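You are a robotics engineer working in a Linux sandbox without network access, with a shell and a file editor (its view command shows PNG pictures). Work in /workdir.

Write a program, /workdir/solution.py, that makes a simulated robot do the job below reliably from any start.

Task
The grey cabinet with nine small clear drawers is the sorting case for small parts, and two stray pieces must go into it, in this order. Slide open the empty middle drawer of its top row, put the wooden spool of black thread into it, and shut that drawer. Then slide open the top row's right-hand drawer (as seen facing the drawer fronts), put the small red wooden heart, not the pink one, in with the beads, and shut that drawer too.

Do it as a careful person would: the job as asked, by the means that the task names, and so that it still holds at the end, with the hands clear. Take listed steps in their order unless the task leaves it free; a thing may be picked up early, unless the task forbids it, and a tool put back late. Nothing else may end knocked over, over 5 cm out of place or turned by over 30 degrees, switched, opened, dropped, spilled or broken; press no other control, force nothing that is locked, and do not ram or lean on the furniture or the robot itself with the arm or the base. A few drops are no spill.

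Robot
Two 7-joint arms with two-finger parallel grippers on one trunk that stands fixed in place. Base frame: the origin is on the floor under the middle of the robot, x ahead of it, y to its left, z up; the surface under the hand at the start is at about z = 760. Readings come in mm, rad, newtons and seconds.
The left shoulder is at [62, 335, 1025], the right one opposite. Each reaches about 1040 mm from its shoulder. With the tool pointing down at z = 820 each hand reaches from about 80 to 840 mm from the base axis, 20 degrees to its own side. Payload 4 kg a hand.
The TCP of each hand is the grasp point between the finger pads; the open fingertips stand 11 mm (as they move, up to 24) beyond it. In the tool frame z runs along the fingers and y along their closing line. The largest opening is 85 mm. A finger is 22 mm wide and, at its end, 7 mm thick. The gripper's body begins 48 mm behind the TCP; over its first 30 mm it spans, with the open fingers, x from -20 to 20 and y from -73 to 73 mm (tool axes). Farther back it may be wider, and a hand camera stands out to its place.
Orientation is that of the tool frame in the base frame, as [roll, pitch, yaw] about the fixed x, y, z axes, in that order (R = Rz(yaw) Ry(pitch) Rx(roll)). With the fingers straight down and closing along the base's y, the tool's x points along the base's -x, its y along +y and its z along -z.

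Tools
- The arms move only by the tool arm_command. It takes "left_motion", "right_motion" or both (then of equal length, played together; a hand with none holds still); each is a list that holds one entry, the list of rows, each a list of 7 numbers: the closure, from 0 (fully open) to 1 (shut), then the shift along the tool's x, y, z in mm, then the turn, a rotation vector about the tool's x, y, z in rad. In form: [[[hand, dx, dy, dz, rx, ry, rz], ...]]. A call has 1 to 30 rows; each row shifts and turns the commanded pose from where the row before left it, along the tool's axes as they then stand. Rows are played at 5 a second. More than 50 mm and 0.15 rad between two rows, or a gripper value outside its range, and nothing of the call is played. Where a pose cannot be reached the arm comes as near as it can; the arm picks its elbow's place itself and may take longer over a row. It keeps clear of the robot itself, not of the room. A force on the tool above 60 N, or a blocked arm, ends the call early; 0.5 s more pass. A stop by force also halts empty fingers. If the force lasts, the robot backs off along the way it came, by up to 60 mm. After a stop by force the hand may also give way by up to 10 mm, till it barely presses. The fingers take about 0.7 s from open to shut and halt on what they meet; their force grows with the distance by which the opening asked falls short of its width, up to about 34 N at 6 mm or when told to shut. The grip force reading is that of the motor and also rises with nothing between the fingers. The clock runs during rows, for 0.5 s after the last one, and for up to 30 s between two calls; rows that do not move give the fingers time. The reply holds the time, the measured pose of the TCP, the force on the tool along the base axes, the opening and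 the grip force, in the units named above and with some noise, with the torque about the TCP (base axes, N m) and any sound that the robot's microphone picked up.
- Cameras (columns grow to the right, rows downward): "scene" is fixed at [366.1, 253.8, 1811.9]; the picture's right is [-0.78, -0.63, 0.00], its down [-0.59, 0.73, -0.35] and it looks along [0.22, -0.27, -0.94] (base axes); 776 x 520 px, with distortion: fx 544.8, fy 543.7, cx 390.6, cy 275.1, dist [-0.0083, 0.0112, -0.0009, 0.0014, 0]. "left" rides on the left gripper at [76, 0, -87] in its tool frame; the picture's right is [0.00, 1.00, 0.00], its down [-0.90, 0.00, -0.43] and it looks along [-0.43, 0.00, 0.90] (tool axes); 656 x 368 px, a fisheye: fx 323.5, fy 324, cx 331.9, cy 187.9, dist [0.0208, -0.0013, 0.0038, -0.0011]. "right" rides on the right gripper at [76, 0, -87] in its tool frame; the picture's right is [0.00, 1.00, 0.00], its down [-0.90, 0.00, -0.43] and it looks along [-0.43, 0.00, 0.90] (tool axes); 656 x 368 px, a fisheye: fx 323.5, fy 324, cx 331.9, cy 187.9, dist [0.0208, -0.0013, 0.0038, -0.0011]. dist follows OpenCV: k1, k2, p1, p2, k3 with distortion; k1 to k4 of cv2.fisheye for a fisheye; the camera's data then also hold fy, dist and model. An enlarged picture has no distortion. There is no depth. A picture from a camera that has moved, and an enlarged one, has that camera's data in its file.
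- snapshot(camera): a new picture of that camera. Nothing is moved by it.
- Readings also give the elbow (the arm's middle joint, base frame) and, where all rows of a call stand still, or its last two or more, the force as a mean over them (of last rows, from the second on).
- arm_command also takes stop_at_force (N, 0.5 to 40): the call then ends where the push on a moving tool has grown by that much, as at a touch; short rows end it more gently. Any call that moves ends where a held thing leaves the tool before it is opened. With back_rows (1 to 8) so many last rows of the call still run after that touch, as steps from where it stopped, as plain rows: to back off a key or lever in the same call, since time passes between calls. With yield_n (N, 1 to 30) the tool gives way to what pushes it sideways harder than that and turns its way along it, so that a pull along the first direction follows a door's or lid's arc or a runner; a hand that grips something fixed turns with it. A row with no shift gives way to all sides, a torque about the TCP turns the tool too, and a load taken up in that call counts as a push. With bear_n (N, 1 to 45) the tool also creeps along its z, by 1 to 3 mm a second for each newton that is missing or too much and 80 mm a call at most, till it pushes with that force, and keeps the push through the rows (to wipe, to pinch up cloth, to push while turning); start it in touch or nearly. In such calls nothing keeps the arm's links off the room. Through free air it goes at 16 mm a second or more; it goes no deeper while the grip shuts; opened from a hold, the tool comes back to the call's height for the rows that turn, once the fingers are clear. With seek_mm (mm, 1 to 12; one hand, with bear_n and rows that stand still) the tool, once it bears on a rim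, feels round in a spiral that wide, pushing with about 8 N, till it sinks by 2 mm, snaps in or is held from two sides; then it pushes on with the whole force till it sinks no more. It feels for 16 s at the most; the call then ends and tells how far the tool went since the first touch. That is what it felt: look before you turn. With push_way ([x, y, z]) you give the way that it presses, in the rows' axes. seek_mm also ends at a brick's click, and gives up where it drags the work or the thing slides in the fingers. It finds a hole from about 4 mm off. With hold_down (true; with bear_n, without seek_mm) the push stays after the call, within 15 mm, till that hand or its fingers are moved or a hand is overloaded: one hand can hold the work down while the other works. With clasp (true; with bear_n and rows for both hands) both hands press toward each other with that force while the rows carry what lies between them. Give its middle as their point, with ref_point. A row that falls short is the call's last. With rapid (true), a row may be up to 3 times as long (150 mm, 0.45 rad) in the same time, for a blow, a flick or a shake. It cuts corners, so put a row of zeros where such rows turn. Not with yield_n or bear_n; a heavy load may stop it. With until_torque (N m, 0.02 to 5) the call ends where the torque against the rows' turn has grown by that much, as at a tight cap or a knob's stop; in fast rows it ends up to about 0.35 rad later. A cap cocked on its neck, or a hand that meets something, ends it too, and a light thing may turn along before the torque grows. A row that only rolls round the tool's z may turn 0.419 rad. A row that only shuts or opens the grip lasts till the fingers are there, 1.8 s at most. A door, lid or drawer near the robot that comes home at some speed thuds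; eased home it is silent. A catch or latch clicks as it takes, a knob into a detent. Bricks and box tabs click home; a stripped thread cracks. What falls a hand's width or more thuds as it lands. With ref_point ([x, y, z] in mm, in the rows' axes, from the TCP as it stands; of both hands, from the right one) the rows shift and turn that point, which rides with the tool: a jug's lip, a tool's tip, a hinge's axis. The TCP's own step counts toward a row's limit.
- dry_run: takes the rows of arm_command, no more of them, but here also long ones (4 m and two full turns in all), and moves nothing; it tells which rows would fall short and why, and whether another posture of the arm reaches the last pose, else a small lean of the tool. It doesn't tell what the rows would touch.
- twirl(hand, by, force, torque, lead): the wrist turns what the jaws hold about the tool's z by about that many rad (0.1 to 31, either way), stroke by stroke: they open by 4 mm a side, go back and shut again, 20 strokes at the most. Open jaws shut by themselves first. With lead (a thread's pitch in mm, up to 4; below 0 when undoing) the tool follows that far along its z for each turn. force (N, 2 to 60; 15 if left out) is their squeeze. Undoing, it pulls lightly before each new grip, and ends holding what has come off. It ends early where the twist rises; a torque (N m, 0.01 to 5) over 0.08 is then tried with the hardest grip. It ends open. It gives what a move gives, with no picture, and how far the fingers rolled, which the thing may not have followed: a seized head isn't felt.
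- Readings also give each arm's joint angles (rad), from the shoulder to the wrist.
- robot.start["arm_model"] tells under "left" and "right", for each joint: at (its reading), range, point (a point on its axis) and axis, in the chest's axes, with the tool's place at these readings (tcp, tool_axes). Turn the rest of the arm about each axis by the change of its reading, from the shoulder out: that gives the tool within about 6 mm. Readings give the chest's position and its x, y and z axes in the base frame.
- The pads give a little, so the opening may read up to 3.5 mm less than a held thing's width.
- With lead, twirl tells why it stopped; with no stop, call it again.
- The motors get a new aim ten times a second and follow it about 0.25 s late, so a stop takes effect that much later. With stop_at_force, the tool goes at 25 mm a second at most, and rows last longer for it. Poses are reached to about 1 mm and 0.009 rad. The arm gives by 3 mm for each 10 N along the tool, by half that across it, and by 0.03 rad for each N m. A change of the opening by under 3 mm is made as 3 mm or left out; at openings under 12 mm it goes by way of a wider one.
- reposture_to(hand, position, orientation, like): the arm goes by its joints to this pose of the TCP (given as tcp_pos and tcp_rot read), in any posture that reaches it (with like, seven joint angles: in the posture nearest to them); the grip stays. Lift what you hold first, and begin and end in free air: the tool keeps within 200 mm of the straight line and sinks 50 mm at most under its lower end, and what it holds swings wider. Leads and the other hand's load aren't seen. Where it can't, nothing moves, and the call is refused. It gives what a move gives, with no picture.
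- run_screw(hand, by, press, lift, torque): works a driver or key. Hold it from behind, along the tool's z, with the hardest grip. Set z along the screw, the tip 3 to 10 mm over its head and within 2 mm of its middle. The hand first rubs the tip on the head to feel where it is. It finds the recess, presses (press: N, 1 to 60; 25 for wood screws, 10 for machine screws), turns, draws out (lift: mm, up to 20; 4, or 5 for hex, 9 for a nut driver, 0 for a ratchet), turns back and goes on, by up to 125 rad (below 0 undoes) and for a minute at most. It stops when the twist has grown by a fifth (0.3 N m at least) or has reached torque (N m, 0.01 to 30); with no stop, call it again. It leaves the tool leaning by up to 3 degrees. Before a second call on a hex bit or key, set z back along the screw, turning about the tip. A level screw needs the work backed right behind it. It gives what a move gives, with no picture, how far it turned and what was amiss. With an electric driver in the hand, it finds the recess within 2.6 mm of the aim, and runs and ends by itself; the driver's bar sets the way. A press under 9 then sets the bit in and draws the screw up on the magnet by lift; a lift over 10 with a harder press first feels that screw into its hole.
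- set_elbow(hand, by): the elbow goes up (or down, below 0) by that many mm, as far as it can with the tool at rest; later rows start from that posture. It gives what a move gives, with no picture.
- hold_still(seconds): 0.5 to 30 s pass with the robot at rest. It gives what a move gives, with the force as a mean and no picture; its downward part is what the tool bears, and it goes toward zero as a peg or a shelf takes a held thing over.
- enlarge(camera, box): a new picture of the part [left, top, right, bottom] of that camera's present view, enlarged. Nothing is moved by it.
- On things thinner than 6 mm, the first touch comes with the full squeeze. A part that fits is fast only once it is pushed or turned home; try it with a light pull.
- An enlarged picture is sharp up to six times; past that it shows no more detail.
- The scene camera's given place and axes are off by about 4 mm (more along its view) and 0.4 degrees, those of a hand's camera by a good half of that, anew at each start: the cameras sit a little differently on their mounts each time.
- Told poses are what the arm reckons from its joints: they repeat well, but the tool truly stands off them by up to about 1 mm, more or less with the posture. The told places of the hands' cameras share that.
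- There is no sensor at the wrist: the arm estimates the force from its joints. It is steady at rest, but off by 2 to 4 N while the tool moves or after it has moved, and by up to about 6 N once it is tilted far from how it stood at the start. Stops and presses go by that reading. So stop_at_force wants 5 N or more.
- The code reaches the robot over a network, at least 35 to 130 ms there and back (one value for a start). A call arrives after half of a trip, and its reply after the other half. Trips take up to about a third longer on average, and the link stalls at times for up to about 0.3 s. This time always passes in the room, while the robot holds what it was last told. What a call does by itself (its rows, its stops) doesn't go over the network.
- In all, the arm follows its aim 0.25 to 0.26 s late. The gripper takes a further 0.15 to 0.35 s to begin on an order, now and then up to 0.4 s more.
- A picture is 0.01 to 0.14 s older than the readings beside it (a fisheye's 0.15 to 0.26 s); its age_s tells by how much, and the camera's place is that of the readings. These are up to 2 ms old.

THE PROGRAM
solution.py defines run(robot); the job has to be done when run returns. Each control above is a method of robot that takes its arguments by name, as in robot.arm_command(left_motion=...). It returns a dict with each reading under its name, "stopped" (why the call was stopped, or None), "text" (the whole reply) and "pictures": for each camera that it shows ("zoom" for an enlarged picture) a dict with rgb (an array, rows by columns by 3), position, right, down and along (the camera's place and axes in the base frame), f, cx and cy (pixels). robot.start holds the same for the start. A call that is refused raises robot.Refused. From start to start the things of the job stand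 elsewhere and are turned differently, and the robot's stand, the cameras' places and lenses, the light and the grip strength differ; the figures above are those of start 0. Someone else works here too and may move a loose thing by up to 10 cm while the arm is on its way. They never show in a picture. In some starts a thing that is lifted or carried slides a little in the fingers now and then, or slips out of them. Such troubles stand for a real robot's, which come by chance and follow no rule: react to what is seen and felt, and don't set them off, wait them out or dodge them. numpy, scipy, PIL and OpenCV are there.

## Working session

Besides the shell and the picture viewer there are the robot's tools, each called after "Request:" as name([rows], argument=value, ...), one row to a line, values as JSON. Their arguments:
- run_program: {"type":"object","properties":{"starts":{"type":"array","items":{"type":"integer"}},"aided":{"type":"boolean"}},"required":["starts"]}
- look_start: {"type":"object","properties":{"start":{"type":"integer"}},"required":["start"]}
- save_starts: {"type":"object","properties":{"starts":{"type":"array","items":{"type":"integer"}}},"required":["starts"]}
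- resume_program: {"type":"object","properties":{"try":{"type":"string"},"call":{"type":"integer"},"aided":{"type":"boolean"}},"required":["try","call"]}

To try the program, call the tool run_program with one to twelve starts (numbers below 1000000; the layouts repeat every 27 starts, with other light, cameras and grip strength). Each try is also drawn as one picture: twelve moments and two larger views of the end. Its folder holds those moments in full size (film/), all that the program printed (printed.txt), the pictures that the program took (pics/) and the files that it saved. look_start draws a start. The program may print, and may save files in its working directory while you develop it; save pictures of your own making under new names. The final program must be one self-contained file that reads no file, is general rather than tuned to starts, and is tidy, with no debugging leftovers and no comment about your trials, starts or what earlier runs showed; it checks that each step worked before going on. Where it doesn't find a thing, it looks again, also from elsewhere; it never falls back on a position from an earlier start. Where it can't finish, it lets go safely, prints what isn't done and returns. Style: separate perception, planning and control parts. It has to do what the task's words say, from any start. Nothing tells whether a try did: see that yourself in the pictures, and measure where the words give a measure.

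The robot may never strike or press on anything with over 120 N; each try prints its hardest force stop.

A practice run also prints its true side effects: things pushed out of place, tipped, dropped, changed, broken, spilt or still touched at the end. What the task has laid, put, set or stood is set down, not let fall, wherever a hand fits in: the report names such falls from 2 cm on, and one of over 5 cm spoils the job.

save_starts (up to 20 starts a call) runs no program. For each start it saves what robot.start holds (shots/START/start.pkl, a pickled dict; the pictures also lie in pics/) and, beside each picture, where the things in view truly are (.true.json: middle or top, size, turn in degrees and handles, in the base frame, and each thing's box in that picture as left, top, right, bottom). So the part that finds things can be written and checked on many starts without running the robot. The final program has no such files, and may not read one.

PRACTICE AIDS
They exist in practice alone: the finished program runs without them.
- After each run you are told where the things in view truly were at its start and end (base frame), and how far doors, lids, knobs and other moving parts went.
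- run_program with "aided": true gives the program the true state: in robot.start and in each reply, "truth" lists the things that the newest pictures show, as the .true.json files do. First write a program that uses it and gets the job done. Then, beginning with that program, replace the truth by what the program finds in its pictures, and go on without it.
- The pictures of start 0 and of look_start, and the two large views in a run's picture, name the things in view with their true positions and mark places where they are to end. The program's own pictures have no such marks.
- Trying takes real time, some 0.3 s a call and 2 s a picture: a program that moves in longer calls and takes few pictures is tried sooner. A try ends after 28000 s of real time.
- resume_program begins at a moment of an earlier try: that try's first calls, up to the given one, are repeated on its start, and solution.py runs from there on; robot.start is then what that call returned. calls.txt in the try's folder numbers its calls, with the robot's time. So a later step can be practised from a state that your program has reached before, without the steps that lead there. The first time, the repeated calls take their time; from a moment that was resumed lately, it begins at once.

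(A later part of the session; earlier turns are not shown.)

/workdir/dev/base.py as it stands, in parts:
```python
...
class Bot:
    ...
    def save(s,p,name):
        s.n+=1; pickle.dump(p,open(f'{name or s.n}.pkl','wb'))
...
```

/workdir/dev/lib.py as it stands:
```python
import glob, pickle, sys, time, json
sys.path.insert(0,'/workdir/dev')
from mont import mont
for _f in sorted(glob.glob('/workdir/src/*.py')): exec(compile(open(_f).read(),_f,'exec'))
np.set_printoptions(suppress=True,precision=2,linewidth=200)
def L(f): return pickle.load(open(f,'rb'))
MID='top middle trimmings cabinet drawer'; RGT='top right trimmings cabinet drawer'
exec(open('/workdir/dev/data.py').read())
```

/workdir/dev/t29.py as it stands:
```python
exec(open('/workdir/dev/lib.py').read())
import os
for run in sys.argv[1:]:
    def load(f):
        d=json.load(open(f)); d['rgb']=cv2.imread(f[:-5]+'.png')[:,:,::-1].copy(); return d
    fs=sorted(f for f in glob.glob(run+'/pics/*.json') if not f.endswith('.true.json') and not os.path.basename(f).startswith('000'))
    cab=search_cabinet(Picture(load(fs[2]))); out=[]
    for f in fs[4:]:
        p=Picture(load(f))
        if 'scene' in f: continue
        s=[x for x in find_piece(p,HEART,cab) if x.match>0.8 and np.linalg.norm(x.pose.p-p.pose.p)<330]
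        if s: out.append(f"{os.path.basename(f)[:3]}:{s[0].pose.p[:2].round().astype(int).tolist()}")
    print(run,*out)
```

Request:
run_program(starts=[164,165,166,167,168,169,170,171,172,173,174,175])

```text
start 164: the program ran to its end; ended at 256 s after 124 calls; force stops 0; side effects: none; picture: runs/027_start164/film.png
truly, at the start (base frame, mm): top middle trimmings cabinet drawer middle [850.0, 20.0, 929.0], slid to 0.0 (shut 0.0, open 117.0); thread spool middle [448.0, -52.0, 781.0], turned 136.0 degrees; top middle trimmings cabinet drawer inside top [851.0, 20.0, 913.0], turned -90.0 degrees; top right trimmings cabinet drawer middle [850.0, -96.0, 929.0], slid to 0.0 (shut 0.0, open 117.0); wooden heart middle [551.0, -195.0, 762.0], turned -94.0 degrees
truly, at the end (base frame, mm): top middle trimmings cabinet drawer middle [847.0, 20.0, 929.0], slid to 0.0 (shut 0.0, open 117.0); thread spool middle [840.0, 19.0, 934.0], turned 136.0 degrees; top middle trimmings cabinet drawer inside top [849.0, 20.0, 913.0], turned -90.0 degrees; top right trimmings cabinet drawer middle [847.0, -96.0, 929.0], slid to 0.0 (shut 0.0, open 117.0); wooden heart middle [851.0, -100.0, 915.0], turned -47.0 degrees; top right trimmings cabinet drawer inside top [849.0, -96.0, 913.0], turned -90.0 degrees; length of yarn middle [676.0, 347.0, 768.0]; wooden star middle [720.0, -416.0, 762.0], turned -65.0 degrees; wooden heart middle [715.0, -465.0, 762.0], turned -40.0 degrees; wooden star middle [721.0, -515.0, 762.0], turned -15.0 degrees; leaf-patterned jar middle [631.0, 651.0, 827.0], turned 90.0 degrees; pearl flower middle [755.0, -316.0, 762.0], turned -22.0 degrees; pearl flower middle [755.0, -298.0, 762.0], turned -39.0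 degrees; pearl flower middle [755.0, -280.0, 762.0], turned -56.0 degrees; pearl flower middle [775.0, -316.0, 762.0], turned 63.0 degrees; pearl flower middle [755.0, -262.0, 762.0], turned -73.0 degrees
truly, parts that move: top middle trimmings cabinet drawer slides from 0 (shut) to 117 (open) mm: 0 at the start, 0 to 112.4 on the way, 0 at the end; top right trimmings cabinet drawer slides from 0 (shut) to 117 (open) mm: 0 at the start, 0 to 111 on the way, 0 at the end; top left trimmings cabinet drawer slides from 0 (shut) to 117 (open) mm: 0 at the start, 0 to 0 on the way, 0 at the end; banding wheel head turns from 0 (shut) to 360 (open) degrees: -0 at the start, -0 to -0 on the way, -0 at the end; middle left trimmings cabinet drawer slides from 0 (shut) to 117 (open) mm: 0 at the start, 0 to 0 on the way, 0 at the end; middle middle trimmings cabinet drawer slides from 0 (shut) to 117 (open) mm: 0 at the start, 0 to 0 on the way, 0 at the end; middle right trimmings cabinet drawer slides from 0 (shut) to 117 (open) mm: 0 at the start, 0 to 0 on the way, 0 at the end
Done: both pieces are in their drawers, and the drawers are shut.

start 165: the program ran to its end; ended at 264 s after 120 calls; force stops 0; side effects: none; picture: runs/027_start165/film.png
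truly, at the start (base frame, mm): top middle trimmings cabinet drawer middle [850.0, -30.0, 929.0], slid to 0.0 (shut 0.0, open 117.0); thread spool middle [450.0, 175.0, 781.0], turned -157.0 degrees; top right trimmings cabinet drawer middle [850.0, -146.0, 929.0], slid to 0.0 (shut 0.0, open 117.0); wooden heart middle [654.0, -284.0, 762.0], turned -97.0 degrees
truly, at the end (base frame, mm): top middle trimmings cabinet drawer middle [851.0, -33.0, 929.0], slid to 0.0 (shut 0.0, open 117.0); thread spool middle [844.0, -35.0, 934.0], turned 158.0 degrees; top middle trimmings cabinet drawer inside top [852.0, -33.0, 913.0], turned -89.0 degrees; top right trimmings cabinet drawer middle [853.0, -149.0, 929.0], slid to 0.0 (shut 0.0, open 117.0); wooden heart middle [856.0, -147.0, 915.0], turned -132.0 degrees; top right trimmings cabinet drawer inside top [855.0, -149.0, 913.0], turned -89.0 degrees; leaf-patterned jar middle [631.0, 601.0, 827.0], turned 90.0 degrees; length of yarn middle [676.0, 297.0, 768.0]; wooden star middle [720.0, -467.0, 762.0], turned -65.0 degrees; wooden heart middle [715.0, -516.0, 762.0], turned -40.0 degrees; pearl flower middle [755.0, -366.0, 762.0], turned -22.0 degrees; pearl flower middle [755.0, -348.0, 762.0], turned -39.0 degrees; pearl flower middle [755.0, -330.0, 762.0], turned -56.0 degrees; pearl flower middle [755.0, -312.0, 762.0], turned -73.0 degrees; pearl flower middle [775.0, -366.0, 762.0], turned 63.0 degrees; pearl flower middle [755.0, -294.0, 762.0], turned -90.0 degrees
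truly, parts that move: top middle trimmings cabinet drawer slides from 0 (shut) to 117 (open) mm: 0 at the start, 0 to 112.4 on the way, 0 at the end; top right trimmings cabinet drawer slides from 0 (shut) to 117 (open) mm: 0 at the start, 0 to 112.5 on the way, 0 at the end; top left trimmings cabinet drawer slides from 0 (shut) to 117 (open) mm: 0 at the start, 0 to 0 on the way, 0 at the end; banding wheel head turns from 0 (shut) to 360 (open) degrees: -0 at the start, -0 to -0 on the way, -0 at the end; middle middle trimmings cabinet drawer slides from 0 (shut) to 117 (open) mm: 0 at the start, 0 to 0 on the way, 0 at the end; middle right trimmings cabinet drawer slides from 0 (shut) to 117 (open) mm: 0 at the start, 0 to 0 on the way, 0 at the end
Done: both pieces are in their drawers, and the drawers are shut.

start 166: the program ran to its end; ended at 255 s after 120 calls; force stops 0; side effects: none; picture: runs/027_start166/film.png
truly, at the start (base frame, mm): top middle trimmings cabinet drawer middle [850.0, 20.0, 929.0], slid to 0.0 (shut 0.0, open 117.0); thread spool middle [548.0, 313.0, 781.0], turned -35.0 degrees; top middle trimmings cabinet drawer inside top [852.0, 20.0, 913.0], turned -90.0 degrees; top right trimmings cabinet drawer middle [850.0, -96.0, 929.0], slid to 0.0 (shut 0.0, open 117.0); wooden heart middle [586.0, -127.0, 762.0], turned -34.0 degrees
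truly, at the end (base frame, mm): top middle trimmings cabinet drawer middle [846.0, 20.0, 929.0], slid to 0.0 (shut 0.0, open 117.0); thread spool middle [840.0, 21.0, 934.0], turned 10.0 degrees; top middle trimmings cabinet drawer inside top [848.0, 20.0, 913.0], turned -90.0 degrees; top right trimmings cabinet drawer middle [846.0, -96.0, 929.0], slid to 0.2 (shut 0.0, open 117.0); wooden heart middle [851.0, -99.0, 915.0], turned -47.0 degrees; top right trimmings cabinet drawer inside top [848.0, -96.0, 913.0], turned -90.0 degrees; length of yarn middle [676.0, 347.0, 768.0]; wooden star middle [720.0, -417.0, 762.0], turned -65.0 degrees; wooden heart middle [715.0, -466.0, 762.0], turned -40.0 degrees; wooden star middle [720.0, -516.0, 762.0], turned -15.0 degrees; leaf-patterned jar middle [631.0, 651.0, 827.0], turned 90.0 degrees; pearl flower middle [755.0, -316.0, 762.0], turned -22.0 degrees; pearl flower middle [755.0, -298.0, 762.0], turned -39.0 degrees; pearl flower middle [755.0, -280.0, 762.0], turned -56.0 degrees; pearl flower middle [775.0, -316.0, 762.0], turned 63.0 degrees; pearl flower middle [755.0, -262.0, 762.0], turned -73.0 degrees
truly, parts that move: top middle trimmings cabinet drawer slides from 0 (shut) to 117 (open) mm: 0 at the start, 0 to 111.7 on the way, 0 at the end; top right trimmings cabinet drawer slides from 0 (shut) to 117 (open) mm: 0 at the start, 0 to 111.2 on the way, 0.2 at the end; top left trimmings cabinet drawer slides from 0 (shut) to 117 (open) mm: 0 at the start, 0 to 0 on the way, 0 at the end; banding wheel head turns from 0 (shut) to 360 (open) degrees: -0 at the start, -0 to -0 on the way, -0 at the end; middle left trimmings cabinet drawer slides from 0 (shut) to 117 (open) mm: 0 at the start, 0 to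 0 on the way, 0 at the end; glue gun switch slides from 0 (shut) to 13 (open) mm: 0 at the start, 0 to 0 on the way, 0 at the end; middle middle trimmings cabinet drawer slides from 0 (shut) to 117 (open) mm: 0 at the start, 0 to 0 on the way, 0 at the end; middle right trimmings cabinet drawer slides from 0 (shut) to 117 (open) mm: 0 at the start, 0 to 0 on the way, 0 at the end
Done: both pieces are in their drawers, and the drawers are shut.

start 167: the program ran to its end; ended at 247 s after 119 calls; force stops 0; side effects: none; picture: runs/027_start167/film.png
truly, at the start (base frame, mm): top middle trimmings cabinet drawer middle [850.0, 20.0, 929.0], slid to 0.0 (shut 0.0, open 117.0); thread spool middle [497.0, 296.0, 781.0], turned 25.0 degrees; top right trimmings cabinet drawer middle [850.0, -96.0, 929.0], slid to 0.0 (shut 0.0, open 117.0); wooden heart middle [496.0, -245.0, 762.0], turned -93.0 degrees; top right trimmings cabinet drawer inside top [851.0, -96.0, 913.0], turned -90.0 degrees
truly, at the end (base frame, mm): top middle trimmings cabinet drawer middle [846.0, 17.0, 929.0], slid to 0.0 (shut 0.0, open 117.0); thread spool middle [839.0, 18.0, 934.0], turned 86.0 degrees; top middle trimmings cabinet drawer inside top [848.0, 17.0, 913.0], turned -89.0 degrees; top right trimmings cabinet drawer middle [848.0, -99.0, 929.0], slid to 0.1 (shut 0.0, open 117.0); wooden heart middle [857.0, -94.0, 915.0], turned -133.0 degrees; top right trimmings cabinet drawer inside top [849.0, -99.0, 913.0], turned -89.0 degrees; length of yarn middle [676.0, 347.0, 768.0]; wooden star middle [720.0, -417.0, 762.0], turned -65.0 degrees; wooden heart middle [715.0, -466.0, 762.0], turned -40.0 degrees; leaf-patterned jar middle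 [631.0, 651.0, 827.0], turned 90.0 degrees; wooden star middle [720.0, -516.0, 762.0], turned -15.0 degrees; pearl flower middle [755.0, -316.0, 762.0], turned -22.0 degrees; pearl flower middle [755.0, -298.0, 762.0], turned -39.0 degrees; pearl flower middle [755.0, -280.0, 762.0], turned -56.0 degrees; pearl flower middle [775.0, -316.0, 762.0], turned 63.0 degrees; pearl flower middle [755.0, -262.0, 762.0], turned -73.0 degrees
truly, parts that move: top middle trimmings cabinet drawer slides from 0 (shut) to 117 (open) mm: 0 at the start, 0 to 112 on the way, 0 at the end; top right trimmings cabinet drawer slides from 0 (shut) to 117 (open) mm: 0 at the start, 0 to 110.5 on the way, 0.1 at the end; top left trimmings cabinet drawer slides from 0 (shut) to 117 (open) mm: 0 at the start, 0 to 0 on the way, 0 at the end; banding wheel head turns from 0 (shut) to 360 (open) degrees: -0 at the start, -0 to -0 on the way, -0 at the end; middle left trimmings cabinet drawer slides from 0 (shut) to 117 (open) mm: 0 at the start, 0 to 0 on the way, 0 at the end; glue gun switch slides from 0 (shut) to 13 (open) mm: 0 at the start, 0 to 0 on the way, 0 at the end; middle middle trimmings cabinet drawer slides from 0 (shut) to 117 (open) mm: 0 at the start, 0 to 0 on the way, 0 at the end; middle right trimmings cabinet drawer slides from 0 (shut) to 117 (open) mm: 0 at the start, 0 to 0 on the way, 0 at the end
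Done: both pieces are in their drawers, and the drawers are shut.

start 168: the program ran to its end; ended at 240 s after 117 calls; force stops 0; side effects: none; picture: runs/027_start168/film.png
truly, at the start (base frame, mm): top middle trimmings cabinet drawer middle [800.0, -30.0, 929.0], slid to 0.0 (shut 0.0, open 117.0); thread spool middle [587.0, 86.0, 781.0], turned -125.0 degrees; top right trimmings cabinet drawer middle [800.0, -146.0, 929.0], slid to 0.0 (shut 0.0, open 117.0); wooden heart middle [559.0, -339.0, 762.0], turned -160.0 degrees; top right trimmings cabinet drawer inside top [801.0, -146.0, 913.0], turned -90.0 degrees; wooden bead middle [750.0, 50.0, 922.0], turned -90.0 degrees
truly, at the end (base frame, mm): top middle trimmings cabinet drawer middle [796.0, -32.0, 929.0], slid to 0.0 (shut 0.0, open 117.0); thread spool middle [788.0, -32.0, 934.0], turned -110.0 degrees; top middle trimmings cabinet drawer inside top [798.0, -32.0, 913.0], turned -90.0 degrees; top right trimmings cabinet drawer middle [797.0, -148.0, 929.0], slid to 0.1 (shut 0.0, open 117.0); wooden heart middle [800.0, -144.0, 915.0], turned -132.0 degrees; top right trimmings cabinet drawer inside top [798.0, -148.0, 913.0], turned -90.0 degrees; length of yarn middle [625.0, 293.0, 768.0]; leaf-patterned jar middle [581.0, 601.0, 827.0], turned 90.0 degrees; wooden star middle [670.0, -467.0, 762.0], turned -65.0 degrees; wooden heart middle [665.0, -516.0, 762.0], turned -40.0 degrees; pearl flower middle [705.0, -366.0, 762.0], turned -22.0 degrees; pearl flower middle [705.0, -348.0, 762.0], turned -39.0 degrees; pearl flower middle [705.0, -330.0, 762.0], turned -56.0 degrees; pearl flower middle [705.0, -312.0, 762.0], turned -73.0 degrees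; pearl flower middle [725.0, -366.0, 762.0], turned 63.0 degrees; pearl flower middle [725.0, -348.0, 762.0], turned 46.0 degrees
truly, parts that move: top middle trimmings cabinet drawer slides from 0 (shut) to 117 (open) mm: 0 at the start, 0 to 111.3 on the way, 0 at the end; top right trimmings cabinet drawer slides from 0 (shut) to 117 (open) mm: 0 at the start, 0 to 110.4 on the way, 0.1 at the end; top left trimmings cabinet drawer slides from 0 (shut) to 117 (open) mm: 0 at the start, 0 to 0 on the way, 0 at the end; middle left trimmings cabinet drawer slides from 0 (shut) to 117 (open) mm: 0 at the start, 0 to 0 on the way, 0 at the end; banding wheel head turns from 0 (shut) to 360 (open) degrees: -0 at the start, -0 to -0 on the way, -0 at the end; middle middle trimmings cabinet drawer slides from 0 (shut) to 117 (open) mm: 0 at the start, 0 to 0 on the way, 0 at the end; middle right trimmings cabinet drawer slides from 0 (shut) to 117 (open) mm: 0 at the start, 0 to 0 on the way, 0 at the end
Done: both pieces are in their drawers, and the drawers are shut.

start 169: the program ran to its end; ended at 394 s after 194 calls; force stops 0; side effects: none; picture: runs/027_start169/film.png
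truly, at the start (base frame, mm): top middle trimmings cabinet drawer middle [850.0, -30.0, 929.0], slid to 0.0 (shut 0.0, open 117.0); thread spool middle [499.0, 73.0, 781.0], turned -53.0 degrees; top right trimmings cabinet drawer middle [850.0, -146.0, 929.0], slid to 0.0 (shut 0.0, open 117.0); wooden heart middle [610.0, -179.0, 762.0], turned 75.0 degrees; top right trimmings cabinet drawer inside top [851.0, -146.0, 913.0], turned -90.0 degrees
truly, at the end (base frame, mm): top middle trimmings cabinet drawer middle [845.0, -35.0, 929.0], slid to 0.0 (shut 0.0, open 117.0); thread spool middle [838.0, -38.0, 934.0], turned -51.0 degrees; top right trimmings cabinet drawer middle [849.0, -151.0, 929.0], slid to 0.1 (shut 0.0, open 117.0); wooden heart middle [861.0, -158.0, 915.0], turned 50.0 degrees; top right trimmings cabinet drawer inside top [851.0, -151.0, 913.0], turned -88.0 degrees; leaf-patterned jar middle [631.0, 601.0, 827.0], turned 90.0 degrees; length of yarn middle [676.0, 297.0, 768.0]; wooden star middle [720.0, -467.0, 762.0], turned -65.0 degrees; wooden heart middle [715.0, -516.0, 762.0], turned -40.0 degrees; pearl flower middle [755.0, -366.0, 762.0], turned -22.0 degrees; pearl flower middle [755.0, -348.0, 762.0], turned -39.0 degrees; pearl flower middle [755.0, -330.0, 762.0], turned -56.0 degrees; pearl flower middle [755.0, -312.0, 762.0], turned -73.0 degrees; pearl flower middle [775.0, -366.0, 762.0], turned 63.0 degrees; pearl flower middle [755.0, -294.0, 762.0], turned -90.0 degrees; wooden star middle [720.0, -566.0, 762.0], turned -15.0 degrees
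truly, parts that move: top middle trimmings cabinet drawer slides from 0 (shut) to 117 (open) mm: 0 at the start, 0 to 112.6 on the way, 0 at the end; top right trimmings cabinet drawer slides from 0 (shut) to 117 (open) mm: 0 at the start, 0 to 112.3 on the way, 0.1 at the end; top left trimmings cabinet drawer slides from 0 (shut) to 117 (open) mm: 0 at the start, 0 to 0 on the way, 0 at the end; banding wheel head turns from 0 (shut) to 360 (open) degrees: -0 at the start, -0 to -0 on the way, -0 at the end; middle middle trimmings cabinet drawer slides from 0 (shut) to 117 (open) mm: 0 at the start, 0 to 0 on the way, 0 at the end; middle right trimmings cabinet drawer slides from 0 (shut) to 117 (open) mm: 0 at the start, 0 to 0 on the way, 0 at the end
Trouble: the red heart slipped out of the right hand.
Trouble: the red heart slipped out of the right hand.
Trouble: the red heart slipped out of the right hand.
Done: both pieces are in their drawers, and the drawers are shut.

start 170: the program ran to its end; ended at 294 s after 139 calls; force stops 0; side effects: none; picture: runs/027_start170/film.png
truly, at the start (base frame, mm): top middle trimmings cabinet drawer middle [850.0, -30.0, 929.0], slid to 0.0 (shut 0.0, open 117.0); thread spool middle [591.0, -118.0, 781.0], turned 55.0 degrees; top right trimmings cabinet drawer middle [850.0, -146.0, 929.0], slid to 0.0 (shut 0.0, open 117.0); wooden heart middle [587.0, -313.0, 762.0], turned 61.0 degrees; top right trimmings cabinet drawer inside top [851.0, -146.0, 913.0], turned -90.0 degrees
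truly, at the end (base frame, mm): top middle trimmings cabinet drawer middle [843.0, -33.0, 929.0], slid to 0.0 (shut 0.0, open 117.0); top middle trimmings cabinet drawer inside top [845.0, -33.0, 913.0], turned -89.0 degrees; top right trimmings cabinet drawer middle [844.0, -149.0, 929.0], slid to 0.0 (shut 0.0, open 117.0); wooden heart middle [856.0, -155.0, 915.0], turned 49.0 degrees; leaf-patterned jar middle [631.0, 601.0, 827.0], turned 90.0 degrees; length of yarn middle [676.0, 297.0, 768.0]; wooden star middle [720.0, -467.0, 762.0], turned -65.0 degrees; wooden heart middle [715.0, -516.0, 762.0], turned -40.0 degrees; pearl flower middle [755.0, -366.0, 762.0], turned -22.0 degrees; pearl flower middle [755.0, -348.0, 762.0], turned -39.0 degrees; pearl flower middle [755.0, -330.0, 762.0], turned -56.0 degrees; pearl flower middle [755.0, -312.0, 762.0], turned -73.0 degrees; pearl flower middle [775.0, -366.0, 762.0], turned 63.0 degrees; pearl flower middle [755.0, -294.0, 762.0], turned -90.0 degrees; wooden star middle [720.0, -566.0, 762.0], turned -15.0 degrees; pearl flower middle [775.0, -348.0, 762.0], turned 46.0 degrees
truly, parts that move: top middle trimmings cabinet drawer slides from 0 (shut) to 117 (open) mm: 0 at the start, 0 to 111.3 on the way, 0 at the end; top right trimmings cabinet drawer slides from 0 (shut) to 117 (open) mm: 0 at the start, 0 to 108.4 on the way, 0 at the end; top left trimmings cabinet drawer slides from 0 (shut) to 117 (open) mm: 0 at the start, 0 to 0 on the way, 0 at the end; banding wheel head turns from 0 (shut) to 360 (open) degrees: -0 at the start, -0 to -0 on the way, -0 at the end; middle middle trimmings cabinet drawer slides from 0 (shut) to 117 (open) mm: 0 at the start, 0 to 0 on the way, 0 at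 the end; middle right trimmings cabinet drawer slides from 0 (shut) to 117 (open) mm: 0 at the start, 0 to 0 on the way, 0 at the end
Trouble: the red heart slipped out of the right hand.
Done: both pieces are in their drawers, and the drawers are shut.

start 171: the program ran to its end; ended at 244 s after 118 calls; force stops 0; side effects: none; picture: runs/027_start171/film.png
truly, at the start (base frame, mm): top middle trimmings cabinet drawer middle [850.0, 20.0, 929.0], slid to 0.0 (shut 0.0, open 117.0); thread spool middle [579.0, 133.0, 781.0], turned 180.0 degrees; top right trimmings cabinet drawer middle [850.0, -96.0, 929.0], slid to 0.0 (shut 0.0, open 117.0); wooden heart middle [480.0, -232.0, 762.0], turned 88.0 degrees; wooden bead middle [800.0, 172.0, 922.0], turned -90.0 degrees
truly, at the end (base frame, mm): top middle trimmings cabinet drawer middle [846.0, 21.0, 929.0], slid to 0.0 (shut 0.0, open 117.0); thread spool middle [840.0, 21.0, 934.0], turned 180.0 degrees; top middle trimmings cabinet drawer inside top [848.0, 21.0, 913.0], turned -91.0 degrees; top right trimmings cabinet drawer middle [845.0, -95.0, 929.0], slid to 0.0 (shut 0.0, open 117.0); wooden heart middle [858.0, -100.0, 915.0], turned 47.0 degrees; top right trimmings cabinet drawer inside top [847.0, -95.0, 913.0], turned -91.0 degrees; length of yarn middle [667.0, 345.0, 768.0]; wooden star middle [720.0, -417.0, 762.0], turned -65.0 degrees; wooden heart middle [715.0, -466.0, 762.0], turned -40.0 degrees; wooden star middle [720.0, -516.0, 762.0], turned -15.0 degrees; leaf-patterned jar middle [631.0, 651.0, 827.0], turned 90.0 degrees; pearl flower middle [755.0, -316.0, 762.0], turned -22.0 degrees; pearl flower middle [755.0, -298.0, 762.0],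 turned -39.0 degrees; pearl flower middle [755.0, -280.0, 762.0], turned -56.0 degrees; pearl flower middle [775.0, -316.0, 762.0], turned 63.0 degrees; pearl flower middle [755.0, -262.0, 762.0], turned -73.0 degrees
truly, parts that move: top middle trimmings cabinet drawer slides from 0 (shut) to 117 (open) mm: 0 at the start, 0 to 111.7 on the way, 0 at the end; top right trimmings cabinet drawer slides from 0 (shut) to 117 (open) mm: 0 at the start, 0 to 110.4 on the way, 0 at the end; top left trimmings cabinet drawer slides from 0 (shut) to 117 (open) mm: 0 at the start, 0 to 0 on the way, 0 at the end; banding wheel head turns from 0 (shut) to 360 (open) degrees: -0 at the start, -0 to -0 on the way, -0 at the end; middle left trimmings cabinet drawer slides from 0 (shut) to 117 (open) mm: 0 at the start, 0 to 0 on the way, 0 at the end; middle middle trimmings cabinet drawer slides from 0 (shut) to 117 (open) mm: 0 at the start, 0 to 0 on the way, 0 at the end; middle right trimmings cabinet drawer slides from 0 (shut) to 117 (open) mm: 0 at the start, 0 to 0 on the way, 0 at the end
Done: both pieces are in their drawers, and the drawers are shut.

start 172: the program ran to its end; ended at 343 s after 168 calls; force stops 0; side effects: none; picture: runs/027_start172/film.png
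truly, at the start (base frame, mm): top middle trimmings cabinet drawer middle [800.0, 20.0, 929.0], slid to 0.0 (shut 0.0, open 117.0); thread spool middle [462.0, 104.0, 781.0], turned 69.0 degrees; top right trimmings cabinet drawer middle [800.0, -96.0, 929.0], slid to 0.0 (shut 0.0, open 117.0); wooden heart middle [573.0, -248.0, 762.0], turned 7.0 degrees; top right trimmings cabinet drawer inside top [801.0, -96.0, 913.0], turned -90.0 degrees
truly, at the end (base frame, mm): top middle trimmings cabinet drawer middle [793.0, 21.0, 929.0], slid to 0.0 (shut 0.0, open 117.0); thread spool middle [785.0, 23.0, 934.0], turned 69.0 degrees; top middle trimmings cabinet drawer inside top [795.0, 21.0, 913.0], turned -91.0 degrees; top right trimmings cabinet drawer middle [792.0, -95.0, 929.0], slid to 0.0 (shut 0.0, open 117.0); wooden heart middle [803.0, -97.0, 915.0], turned 47.0 degrees; top right trimmings cabinet drawer inside top [794.0, -95.0, 913.0], turned -91.0 degrees; length of yarn middle [626.0, 347.0, 768.0]; wooden star middle [670.0, -417.0, 762.0], turned -65.0 degrees; wooden heart middle [665.0, -466.0, 762.0], turned -40.0 degrees; wooden star middle [670.0, -516.0, 762.0], turned -15.0 degrees; pearl flower middle [705.0, -316.0, 762.0], turned -22.0 degrees; pearl flower middle [705.0, -298.0, 762.0], turned -39.0 degrees; leaf-patterned jar middle [581.0, 651.0, 827.0], turned 90.0 degrees; pearl flower middle [705.0, -280.0, 762.0], turned -56.0 degrees; pearl flower middle [725.0, -316.0, 762.0], turned 63.0 degrees; pearl flower middle [725.0, -298.0, 762.0], turned 46.0 degrees
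truly, parts that move: top middle trimmings cabinet drawer slides from 0 (shut) to 117 (open) mm: 0 at the start, 0 to 110.9 on the way, 0 at the end; top right trimmings cabinet drawer slides from 0 (shut) to 117 (open) mm: 0 at the start, 0 to 111.9 on the way, 0 at the end; top left trimmings cabinet drawer slides from 0 (shut) to 117 (open) mm: 0 at the start, 0 to 0 on the way, 0 at the end; banding wheel head turns from 0 (shut) to 360 (open) degrees: -0 at the start, -0 to -0 on the way, -0 at the end; middle middle trimmings cabinet drawer slides from 0 (shut) to 117 (open) mm: 0 at the start, 0 to 0 on the way, 0 at the end; middle left trimmings cabinet drawer slides from 0 (shut) to 117 (open) mm: 0 at the start, 0 to 0 on the way, 0 at the end; middle right trimmings cabinet drawer slides from 0 (shut) to 117 (open) mm: 0 at the start, 0 to 0 on the way, 0 at the end
Trouble: the red heart slipped out of the right hand.
Done: both pieces are in their drawers, and the drawers are shut.

start 173: the program ran to its end; ended at 262 s after 126 calls; force stops 0; side effects: none; picture: runs/027_start173/film.png
truly, at the start (base frame, mm): top middle trimmings cabinet drawer middle [800.0, 20.0, 929.0], slid to 0.0 (shut 0.0, open 117.0); thread spool middle [398.0, -14.0, 781.0], turned 116.0 degrees; top right trimmings cabinet drawer middle [800.0, -96.0, 929.0], slid to 0.0 (shut 0.0, open 117.0); wooden heart middle [463.0, -194.0, 762.0], turned -70.0 degrees; top right trimmings cabinet drawer inside top [801.0, -96.0, 913.0], turned -90.0 degrees; wooden bead middle [750.0, -132.0, 922.0], turned -90.0 degrees; wooden bead middle [750.0, -60.0, 922.0], turned -90.0 degrees
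truly, at the end (base frame, mm): top middle trimmings cabinet drawer middle [798.0, 20.0, 929.0], slid to 0.0 (shut 0.0, open 117.0); thread spool middle [792.0, 20.0, 934.0], turned 108.0 degrees; top middle trimmings cabinet drawer inside top [800.0, 20.0, 913.0], turned -90.0 degrees; top right trimmings cabinet drawer middle [797.0, -96.0, 929.0], slid to 0.2 (shut 0.0, open 117.0); wooden heart middle [804.0, -100.0, 915.0], turned -47.0 degrees; top right trimmings cabinet drawer inside top [799.0, -96.0, 913.0], turned -90.0 degrees; length of yarn middle [626.0, 347.0, 768.0]; wooden star middle [670.0, -416.0, 762.0], turned -65.0 degrees; wooden heart middle [665.0, -465.0, 762.0], turned -40.0 degrees; wooden star middle [671.0, -515.0, 762.0], turned -15.0 degrees; pearl flower middle [705.0, -316.0, 762.0], turned -22.0 degrees; pearl flower middle [705.0, -298.0, 762.0], turned -39.0 degrees; leaf-patterned jar middle [581.0, 651.0, 827.0], turned 90.0 degrees; pearl flower middle [705.0, -280.0, 762.0], turned -56.0 degrees; pearl flower middle [725.0, -316.0, 762.0], turned 63.0 degrees; pearl flower middle [725.0, -298.0, 762.0], turned 46.0 degrees
truly, parts that move: top middle trimmings cabinet drawer slides from 0 (shut) to 117 (open) mm: 0 at the start, 0 to 111.1 on the way, 0 at the end; top right trimmings cabinet drawer slides from 0 (shut) to 117 (open) mm: 0 at the start, 0 to 112.1 on the way, 0.2 at the end; top left trimmings cabinet drawer slides from 0 (shut) to 117 (open) mm: 0 at the start, 0 to 0 on the way, 0 at the end; middle left trimmings cabinet drawer slides from 0 (shut) to 117 (open) mm: 0 at the start, 0 to 0 on the way, 0 at the end; banding wheel head turns from 0 (shut) to 360 (open) degrees: -0 at the start, -0 to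 -0 on the way, -0 at the end; bottom left trimmings cabinet drawer slides from 0 (shut) to 117 (open) mm: 0 at the start, 0 to 0 on the way, 0 at the end; middle middle trimmings cabinet drawer slides from 0 (shut) to 117 (open) mm: 0 at the start, 0 to 0 on the way, 0 at the end; middle right trimmings cabinet drawer slides from 0 (shut) to 117 (open) mm: 0 at the start, 0 to 0 on the way, 0 at the end
Done: both pieces are in their drawers, and the drawers are shut.

start 174: the program ran to its end; ended at 268 s after 133 calls; force stops 0; side effects: none; picture: runs/027_start174/film.png
truly, at the start (base frame, mm): top middle trimmings cabinet drawer middle [900.0, -30.0, 929.0], slid to 0.0 (shut 0.0, open 117.0); thread spool middle [676.0, 249.0, 781.0], turned 115.0 degrees; top right trimmings cabinet drawer middle [900.0, -146.0, 929.0], slid to 0.0 (shut 0.0, open 117.0); wooden heart middle [639.0, -342.0, 762.0], turned -114.0 degrees
truly, at the end (base frame, mm): top middle trimmings cabinet drawer middle [899.0, -31.0, 929.0], slid to 0.0 (shut 0.0, open 117.0); thread spool middle [893.0, -30.0, 934.0], turned 117.0 degrees; top middle trimmings cabinet drawer inside top [901.0, -31.0, 913.0], turned -89.0 degrees; top right trimmings cabinet drawer middle [900.0, -147.0, 929.0], slid to 0.0 (shut 0.0, open 117.0); wooden heart middle [906.0, -145.0, 915.0], turned -135.0 degrees; top right trimmings cabinet drawer inside top [902.0, -147.0, 913.0], turned -89.0 degrees; leaf-patterned jar middle [681.0, 601.0, 827.0], turned 90.0 degrees; length of yarn middle [706.0, 272.0, 768.0]; wooden star middle [770.0, -466.0, 762.0], turned -65.0 degrees; wooden heart middle [765.0, -515.0, 762.0], turned -40.0 degrees; pearl flower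 middle [805.0, -366.0, 762.0], turned -22.0 degrees; pearl flower middle [805.0, -348.0, 762.0], turned -39.0 degrees; pearl flower middle [805.0, -330.0, 762.0], turned -56.0 degrees; wooden star middle [771.0, -565.0, 762.0], turned -15.0 degrees; pearl flower middle [805.0, -312.0, 762.0], turned -73.0 degrees; pearl flower middle [805.0, -294.0, 762.0], turned -90.0 degrees
truly, parts that move: top middle trimmings cabinet drawer slides from 0 (shut) to 117 (open) mm: 0 at the start, 0 to 112.5 on the way, 0 at the end; top right trimmings cabinet drawer slides from 0 (shut) to 117 (open) mm: 0 at the start, 0 to 111.2 on the way, 0 at the end; banding wheel head turns from 0 (shut) to 360 (open) degrees: -0 at the start, -0 to -0 on the way, -0 at the end; middle middle trimmings cabinet drawer slides from 0 (shut) to 117 (open) mm: 0 at the start, 0 to 0 on the way, 0 at the end; bottom left trimmings cabinet drawer slides from 0 (shut) to 117 (open) mm: 0 at the start, 0 to 0 on the way, 0 at the end; middle right trimmings cabinet drawer slides from 0 (shut) to 117 (open) mm: 0 at the start, 0 to 0 on the way, 0 at the end
Trouble: the fingers missed the red heart.
Done: both pieces are in their drawers, and the drawers are shut.

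start 175: the program ran to its end; ended at 254 s after 122 calls; force stops 0; side effects: none; picture: runs/027_start175/film.png
truly, at the start (base frame, mm): top middle trimmings cabinet drawer middle [800.0, 20.0, 929.0], slid to 0.0 (shut 0.0, open 117.0); thread spool middle [400.0, 355.0, 781.0], turned -70.0 degrees; top middle trimmings cabinet drawer inside top [801.0, 20.0, 913.0], turned -90.0 degrees; top right trimmings cabinet drawer middle [800.0, -96.0, 929.0], slid to 0.0 (shut 0.0, open 117.0); wooden heart middle [586.0, -268.0, 762.0], turned 118.0 degrees; top right trimmings cabinet drawer inside top [801.0, -96.0, 913.0], turned -90.0 degrees; wooden bead middle [750.0, -132.0, 922.0], turned -90.0 degrees; wooden bead middle [750.0, -84.0, 922.0], turned -90.0 degrees
truly, at the end (base frame, mm): top middle trimmings cabinet drawer middle [797.0, 22.0, 929.0], slid to 0.0 (shut 0.0, open 117.0); thread spool middle [789.0, 24.0, 934.0], turned 20.0 degrees; top middle trimmings cabinet drawer inside top [798.0, 22.0, 913.0], turned -90.0 degrees; top right trimmings cabinet drawer middle [796.0, -94.0, 929.0], slid to 0.0 (shut 0.0, open 117.0); wooden heart middle [805.0, -89.0, 915.0], turned 132.0 degrees; top right trimmings cabinet drawer inside top [798.0, -94.0, 913.0], turned -90.0 degrees; length of yarn middle [626.0, 347.0, 768.0]; wooden star middle [670.0, -416.0, 762.0], turned -65.0 degrees; wooden heart middle [665.0, -465.0, 762.0], turned -40.0 degrees; wooden star middle [671.0, -515.0, 762.0], turned -15.0 degrees; pearl flower middle [705.0, -316.0, 762.0], turned -22.0 degrees; pearl flower middle [705.0, -298.0, 762.0], turned -39.0 degrees; leaf-patterned jar middle [581.0, 651.0, 827.0], turned 90.0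 degrees; pearl flower middle [705.0, -280.0, 762.0], turned -56.0 degrees; pearl flower middle [725.0, -316.0, 762.0], turned 63.0 degrees; pearl flower middle [725.0, -298.0, 762.0], turned 46.0 degrees
truly, parts that move: top middle trimmings cabinet drawer slides from 0 (shut) to 117 (open) mm: 0 at the start, 0 to 111.1 on the way, 0 at the end; top right trimmings cabinet drawer slides from 0 (shut) to 117 (open) mm: 0 at the start, 0 to 111.8 on the way, 0 at the end; top left trimmings cabinet drawer slides from 0 (shut) to 117 (open) mm: 0 at the start, 0 to 0 on the way, 0 at the end; middle left trimmings cabinet drawer slides from 0 (shut) to 117 (open) mm: 0 at the start, 0 to 0 on the way, 0 at the end; banding wheel head turns from 0 (shut) to 360 (open) degrees: -0 at the start, -0 to -0 on the way, -0 at the end; glue gun switch slides from 0 (shut) to 13 (open) mm: 0 at the start, 0 to 0 on the way, 0 at the end; middle middle trimmings cabinet drawer slides from 0 (shut) to 117 (open) mm: 0 at the start, 0 to 0 on the way, 0 at the end; bottom left trimmings cabinet drawer slides from 0 (shut) to 117 (open) mm: 0 at the start, 0 to 0 on the way, 0 at the end
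Done: both pieces are in their drawers, and the drawers are shut.
```

```bash
cd /workdir && md5sum solution.py && ls runs/027_start170 && ls runs/027_start170/pics | head -100 && cat runs/027_start170/printed.txt | head -60 && cat runs/027_start170/calls.txt | head -120
```

```text
60e300c91b830586c792280f146382eb  solution.py
calls.txt
film
film.png
pics
printed.txt
solution.py
000_left.json
000_left.png
000_right.json
000_right.png
000_scene.json
000_scene.png
003_left.json
003_left.png
009_right.json
009_right.png
015_left.json
015_left.png
020_right.json
020_right.png
026_right.json
026_right.png
033_left.json
033_left.png
046_left.json
046_left.png
049_left.json
049_left.png
067_left.json
067_left.png
072_left.json
072_left.png
084_left.json
084_left.png
089_right.json
089_right.png
094_right.json
094_right.png
105_right.json
105_right.png
110_right.json
110_right.png
126_right.json
126_right.png
129_right.json
129_right.png
147_right.json
147_right.png
151_right.json
151_right.png
162_right.json
162_right.png
167_left.json
167_left.png
Trouble: the red heart slipped out of the right hand.
Done: both pieces are in their drawers, and the drawers are shut.
1 2.8 s reposture_to
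2 3.9 s hold_still
3 4.0 s snapshot
4 11.9 s reposture_to
5 17.9 s reposture_to
6 19.0 s hold_still
7 19.2 s snapshot
8 27.0 s reposture_to
9 32.3 s arm_command
10 33.5 s hold_still
11 33.6 s snapshot
12 39.1 s arm_command
13 42.9 s arm_command
14 44.1 s hold_still
15 44.2 s snapshot
16 48.8 s arm_command
17 58.5 s arm_command
18 59.7 s hold_still
19 59.8 s snapshot
20 65.7 s arm_command
21 69.6 s arm_command
22 70.7 s set_elbow
23 71.9 s hold_still
24 72.0 s snapshot
25 73.7 s arm_command
26 76.2 s arm_command
27 78.1 s arm_command
28 82.1 s arm_command
29 83.8 s arm_command
30 85.4 s arm_command
31 87.0 s arm_command
32 88.7 s arm_command
33 89.9 s hold_still
34 90.0 s snapshot
35 92.4 s arm_command
36 93.5 s hold_still
37 93.7 s snapshot
38 97.4 s arm_command
39 100.0 s arm_command
40 101.6 s arm_command
41 103.7 s arm_command
42 104.8 s hold_still
43 107.1 s arm_command
44 113.8 s arm_command
45 115.8 s arm_command
46 118.7 s arm_command
47 120.1 s arm_command
48 122.5 s arm_command
49 124.4 s arm_command
50 125.5 s hold_still
51 125.7 s snapshot
52 128.9 s arm_command
53 130.4 s set_elbow
54 131.5 s hold_still
55 131.7 s snapshot
56 133.5 s arm_command
57 135.9 s arm_command
58 137.9 s arm_command
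59 141.9 s arm_command
60 143.6 s arm_command
61 145.6 s arm_command
62 147.2 s arm_command
63 148.9 s arm_command
64 150.0 s hold_still
65 150.2 s snapshot
66 154.3 s arm_command
67 156.0 s arm_command
68 157.1 s hold_still
69 157.2 s snapshot
70 161.6 s arm_command
71 166.1 s set_elbow
72 167.3 s hold_still
73 167.4 s snapshot
74 169.2 s arm_command
75 171.7 s arm_command
76 173.6 s arm_command
77 177.9 s arm_command
78 179.3 s arm_command
79 180.8 s arm_command
80 182.4 s arm_command
81 184.1 s arm_command
82 185.2 s hold_still
83 185.3 s snapshot
84 188.6 s arm_command
85 190.4 s set_elbow
86 191.6 s hold_still
87 191.7 s snapshot
88 194.2 s arm_command
89 196.5 s arm_command
90 200.0 s arm_command
91 201.0 s arm_command
92 202.4 s arm_command
93 204.1 s arm_command
94 205.4 s arm_command
95 207.2 s arm_command
96 210.1 s arm_command
97 213.4 s set_elbow
98 214.4 s set_elbow
99 215.3 s set_elbow
100 216.4 s hold_still
101 216.6 s snapshot
102 220.1 s arm_command
103 221.2 s hold_still
104 221.3 s snapshot
105 223.8 s arm_command
106 226.1 s arm_command
107 229.4 s arm_command
108 230.4 s arm_command
109 232.1 s arm_command
110 234.1 s arm_command
111 235.2 s hold_still
112 236.9 s arm_command
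113 242.8 s arm_command
114 244.8 s arm_command
115 247.7 s arm_command
116 249.1 s arm_command
117 251.6 s arm_command
118 253.4 s arm_command
119 254.5 s hold_still
120 254.7 s snapshot
```

```bash
cd /workdir && python3 dev/t29.py runs/027_start174 2>&1 | tail -20; cat runs/027_start174/printed.txt | head -30
```

```text
runs/027_start174 089:[643, -339] 108:[640, -337] 121:[607, -305] 124:[603, -302]
Trouble: the fingers missed the red heart.
Done: both pieces are in their drawers, and the drawers are shut.
```

```bash
cd /workdir && python3 - <<'E'
from PIL import Image
d='runs/027_start170/pics/'
names=['046_left','049_left','067_left','072_left','084_left','147_right']
ims=[Image.open(d+n+'.png').convert('RGB') for n in names]
w,h=ims[0].size
out=Image.new('RGB',(w*2,h*3))
for i,im in enumerate(ims): out.paste(im,((i%2)*w,(i//2)*h))
out.save('/tmp/chk170.png')
E
```

```text
(no output)
```

View /tmp/chk170.png

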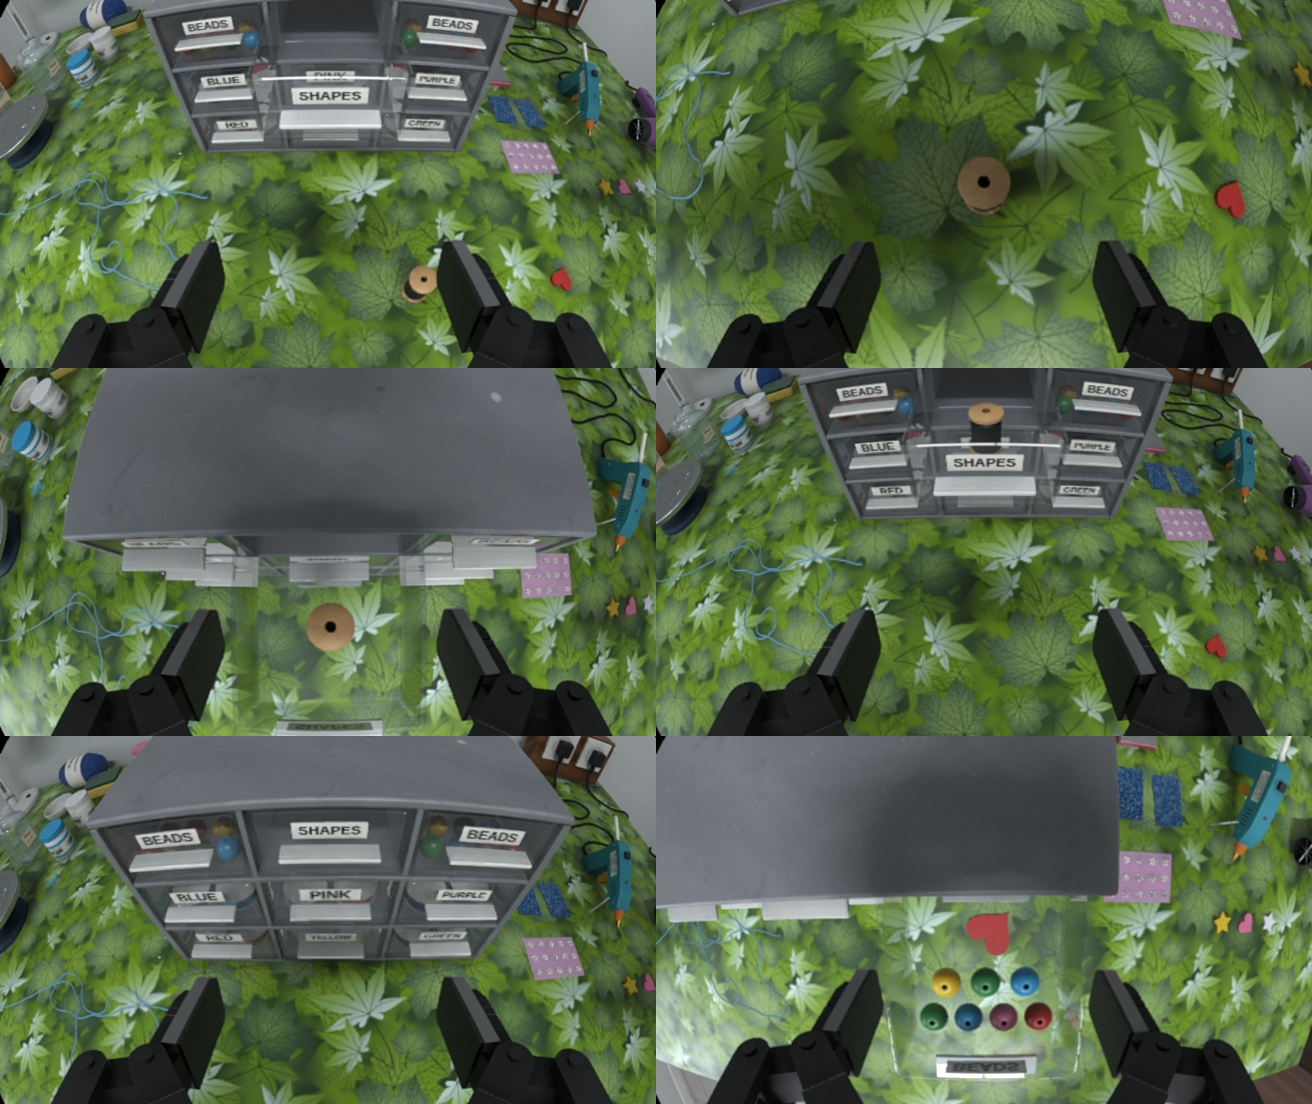

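View /workdir/runs/027_start170/film.png

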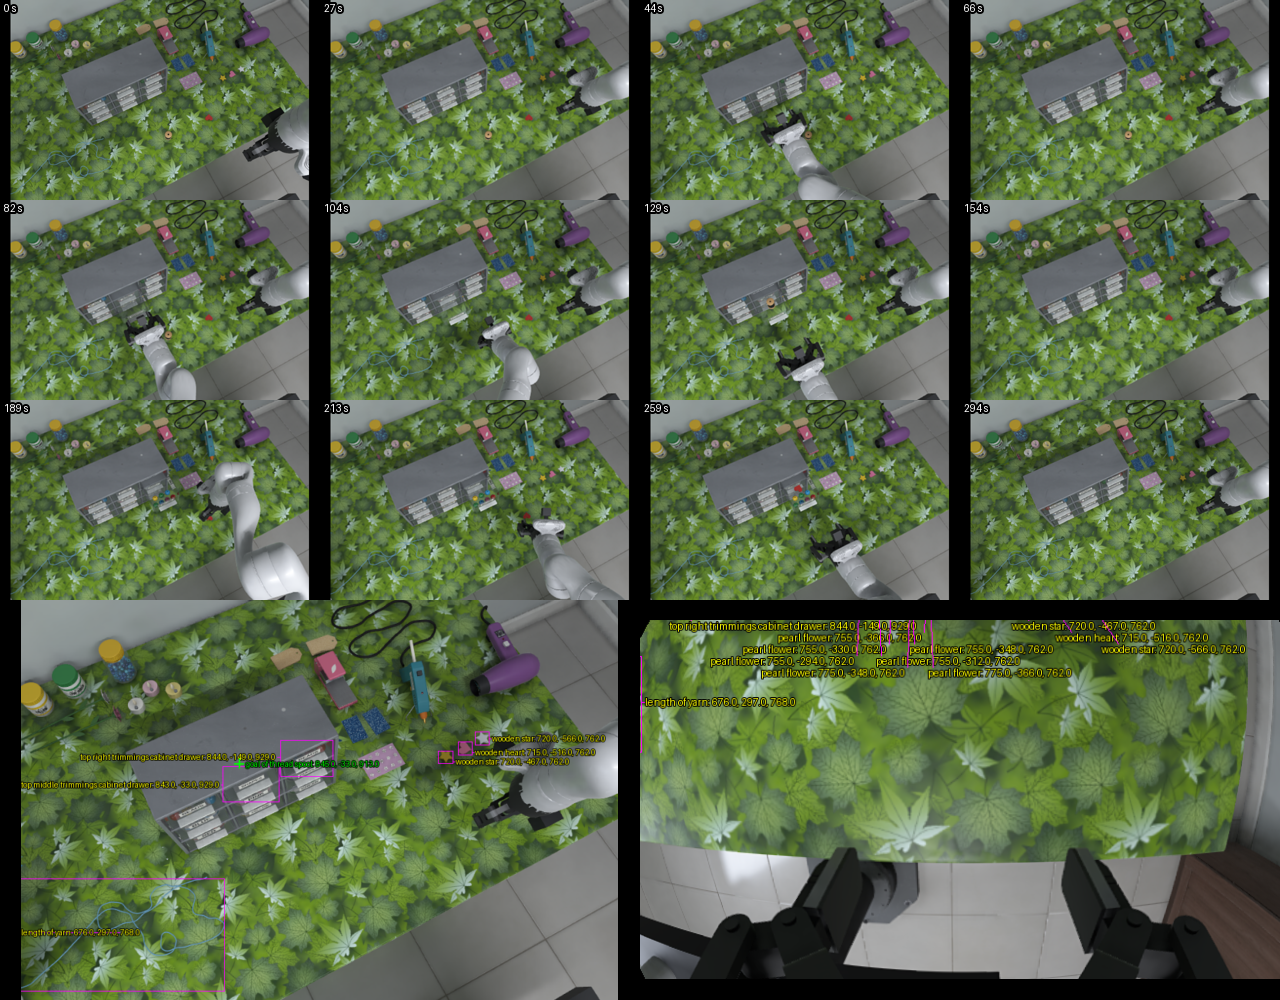

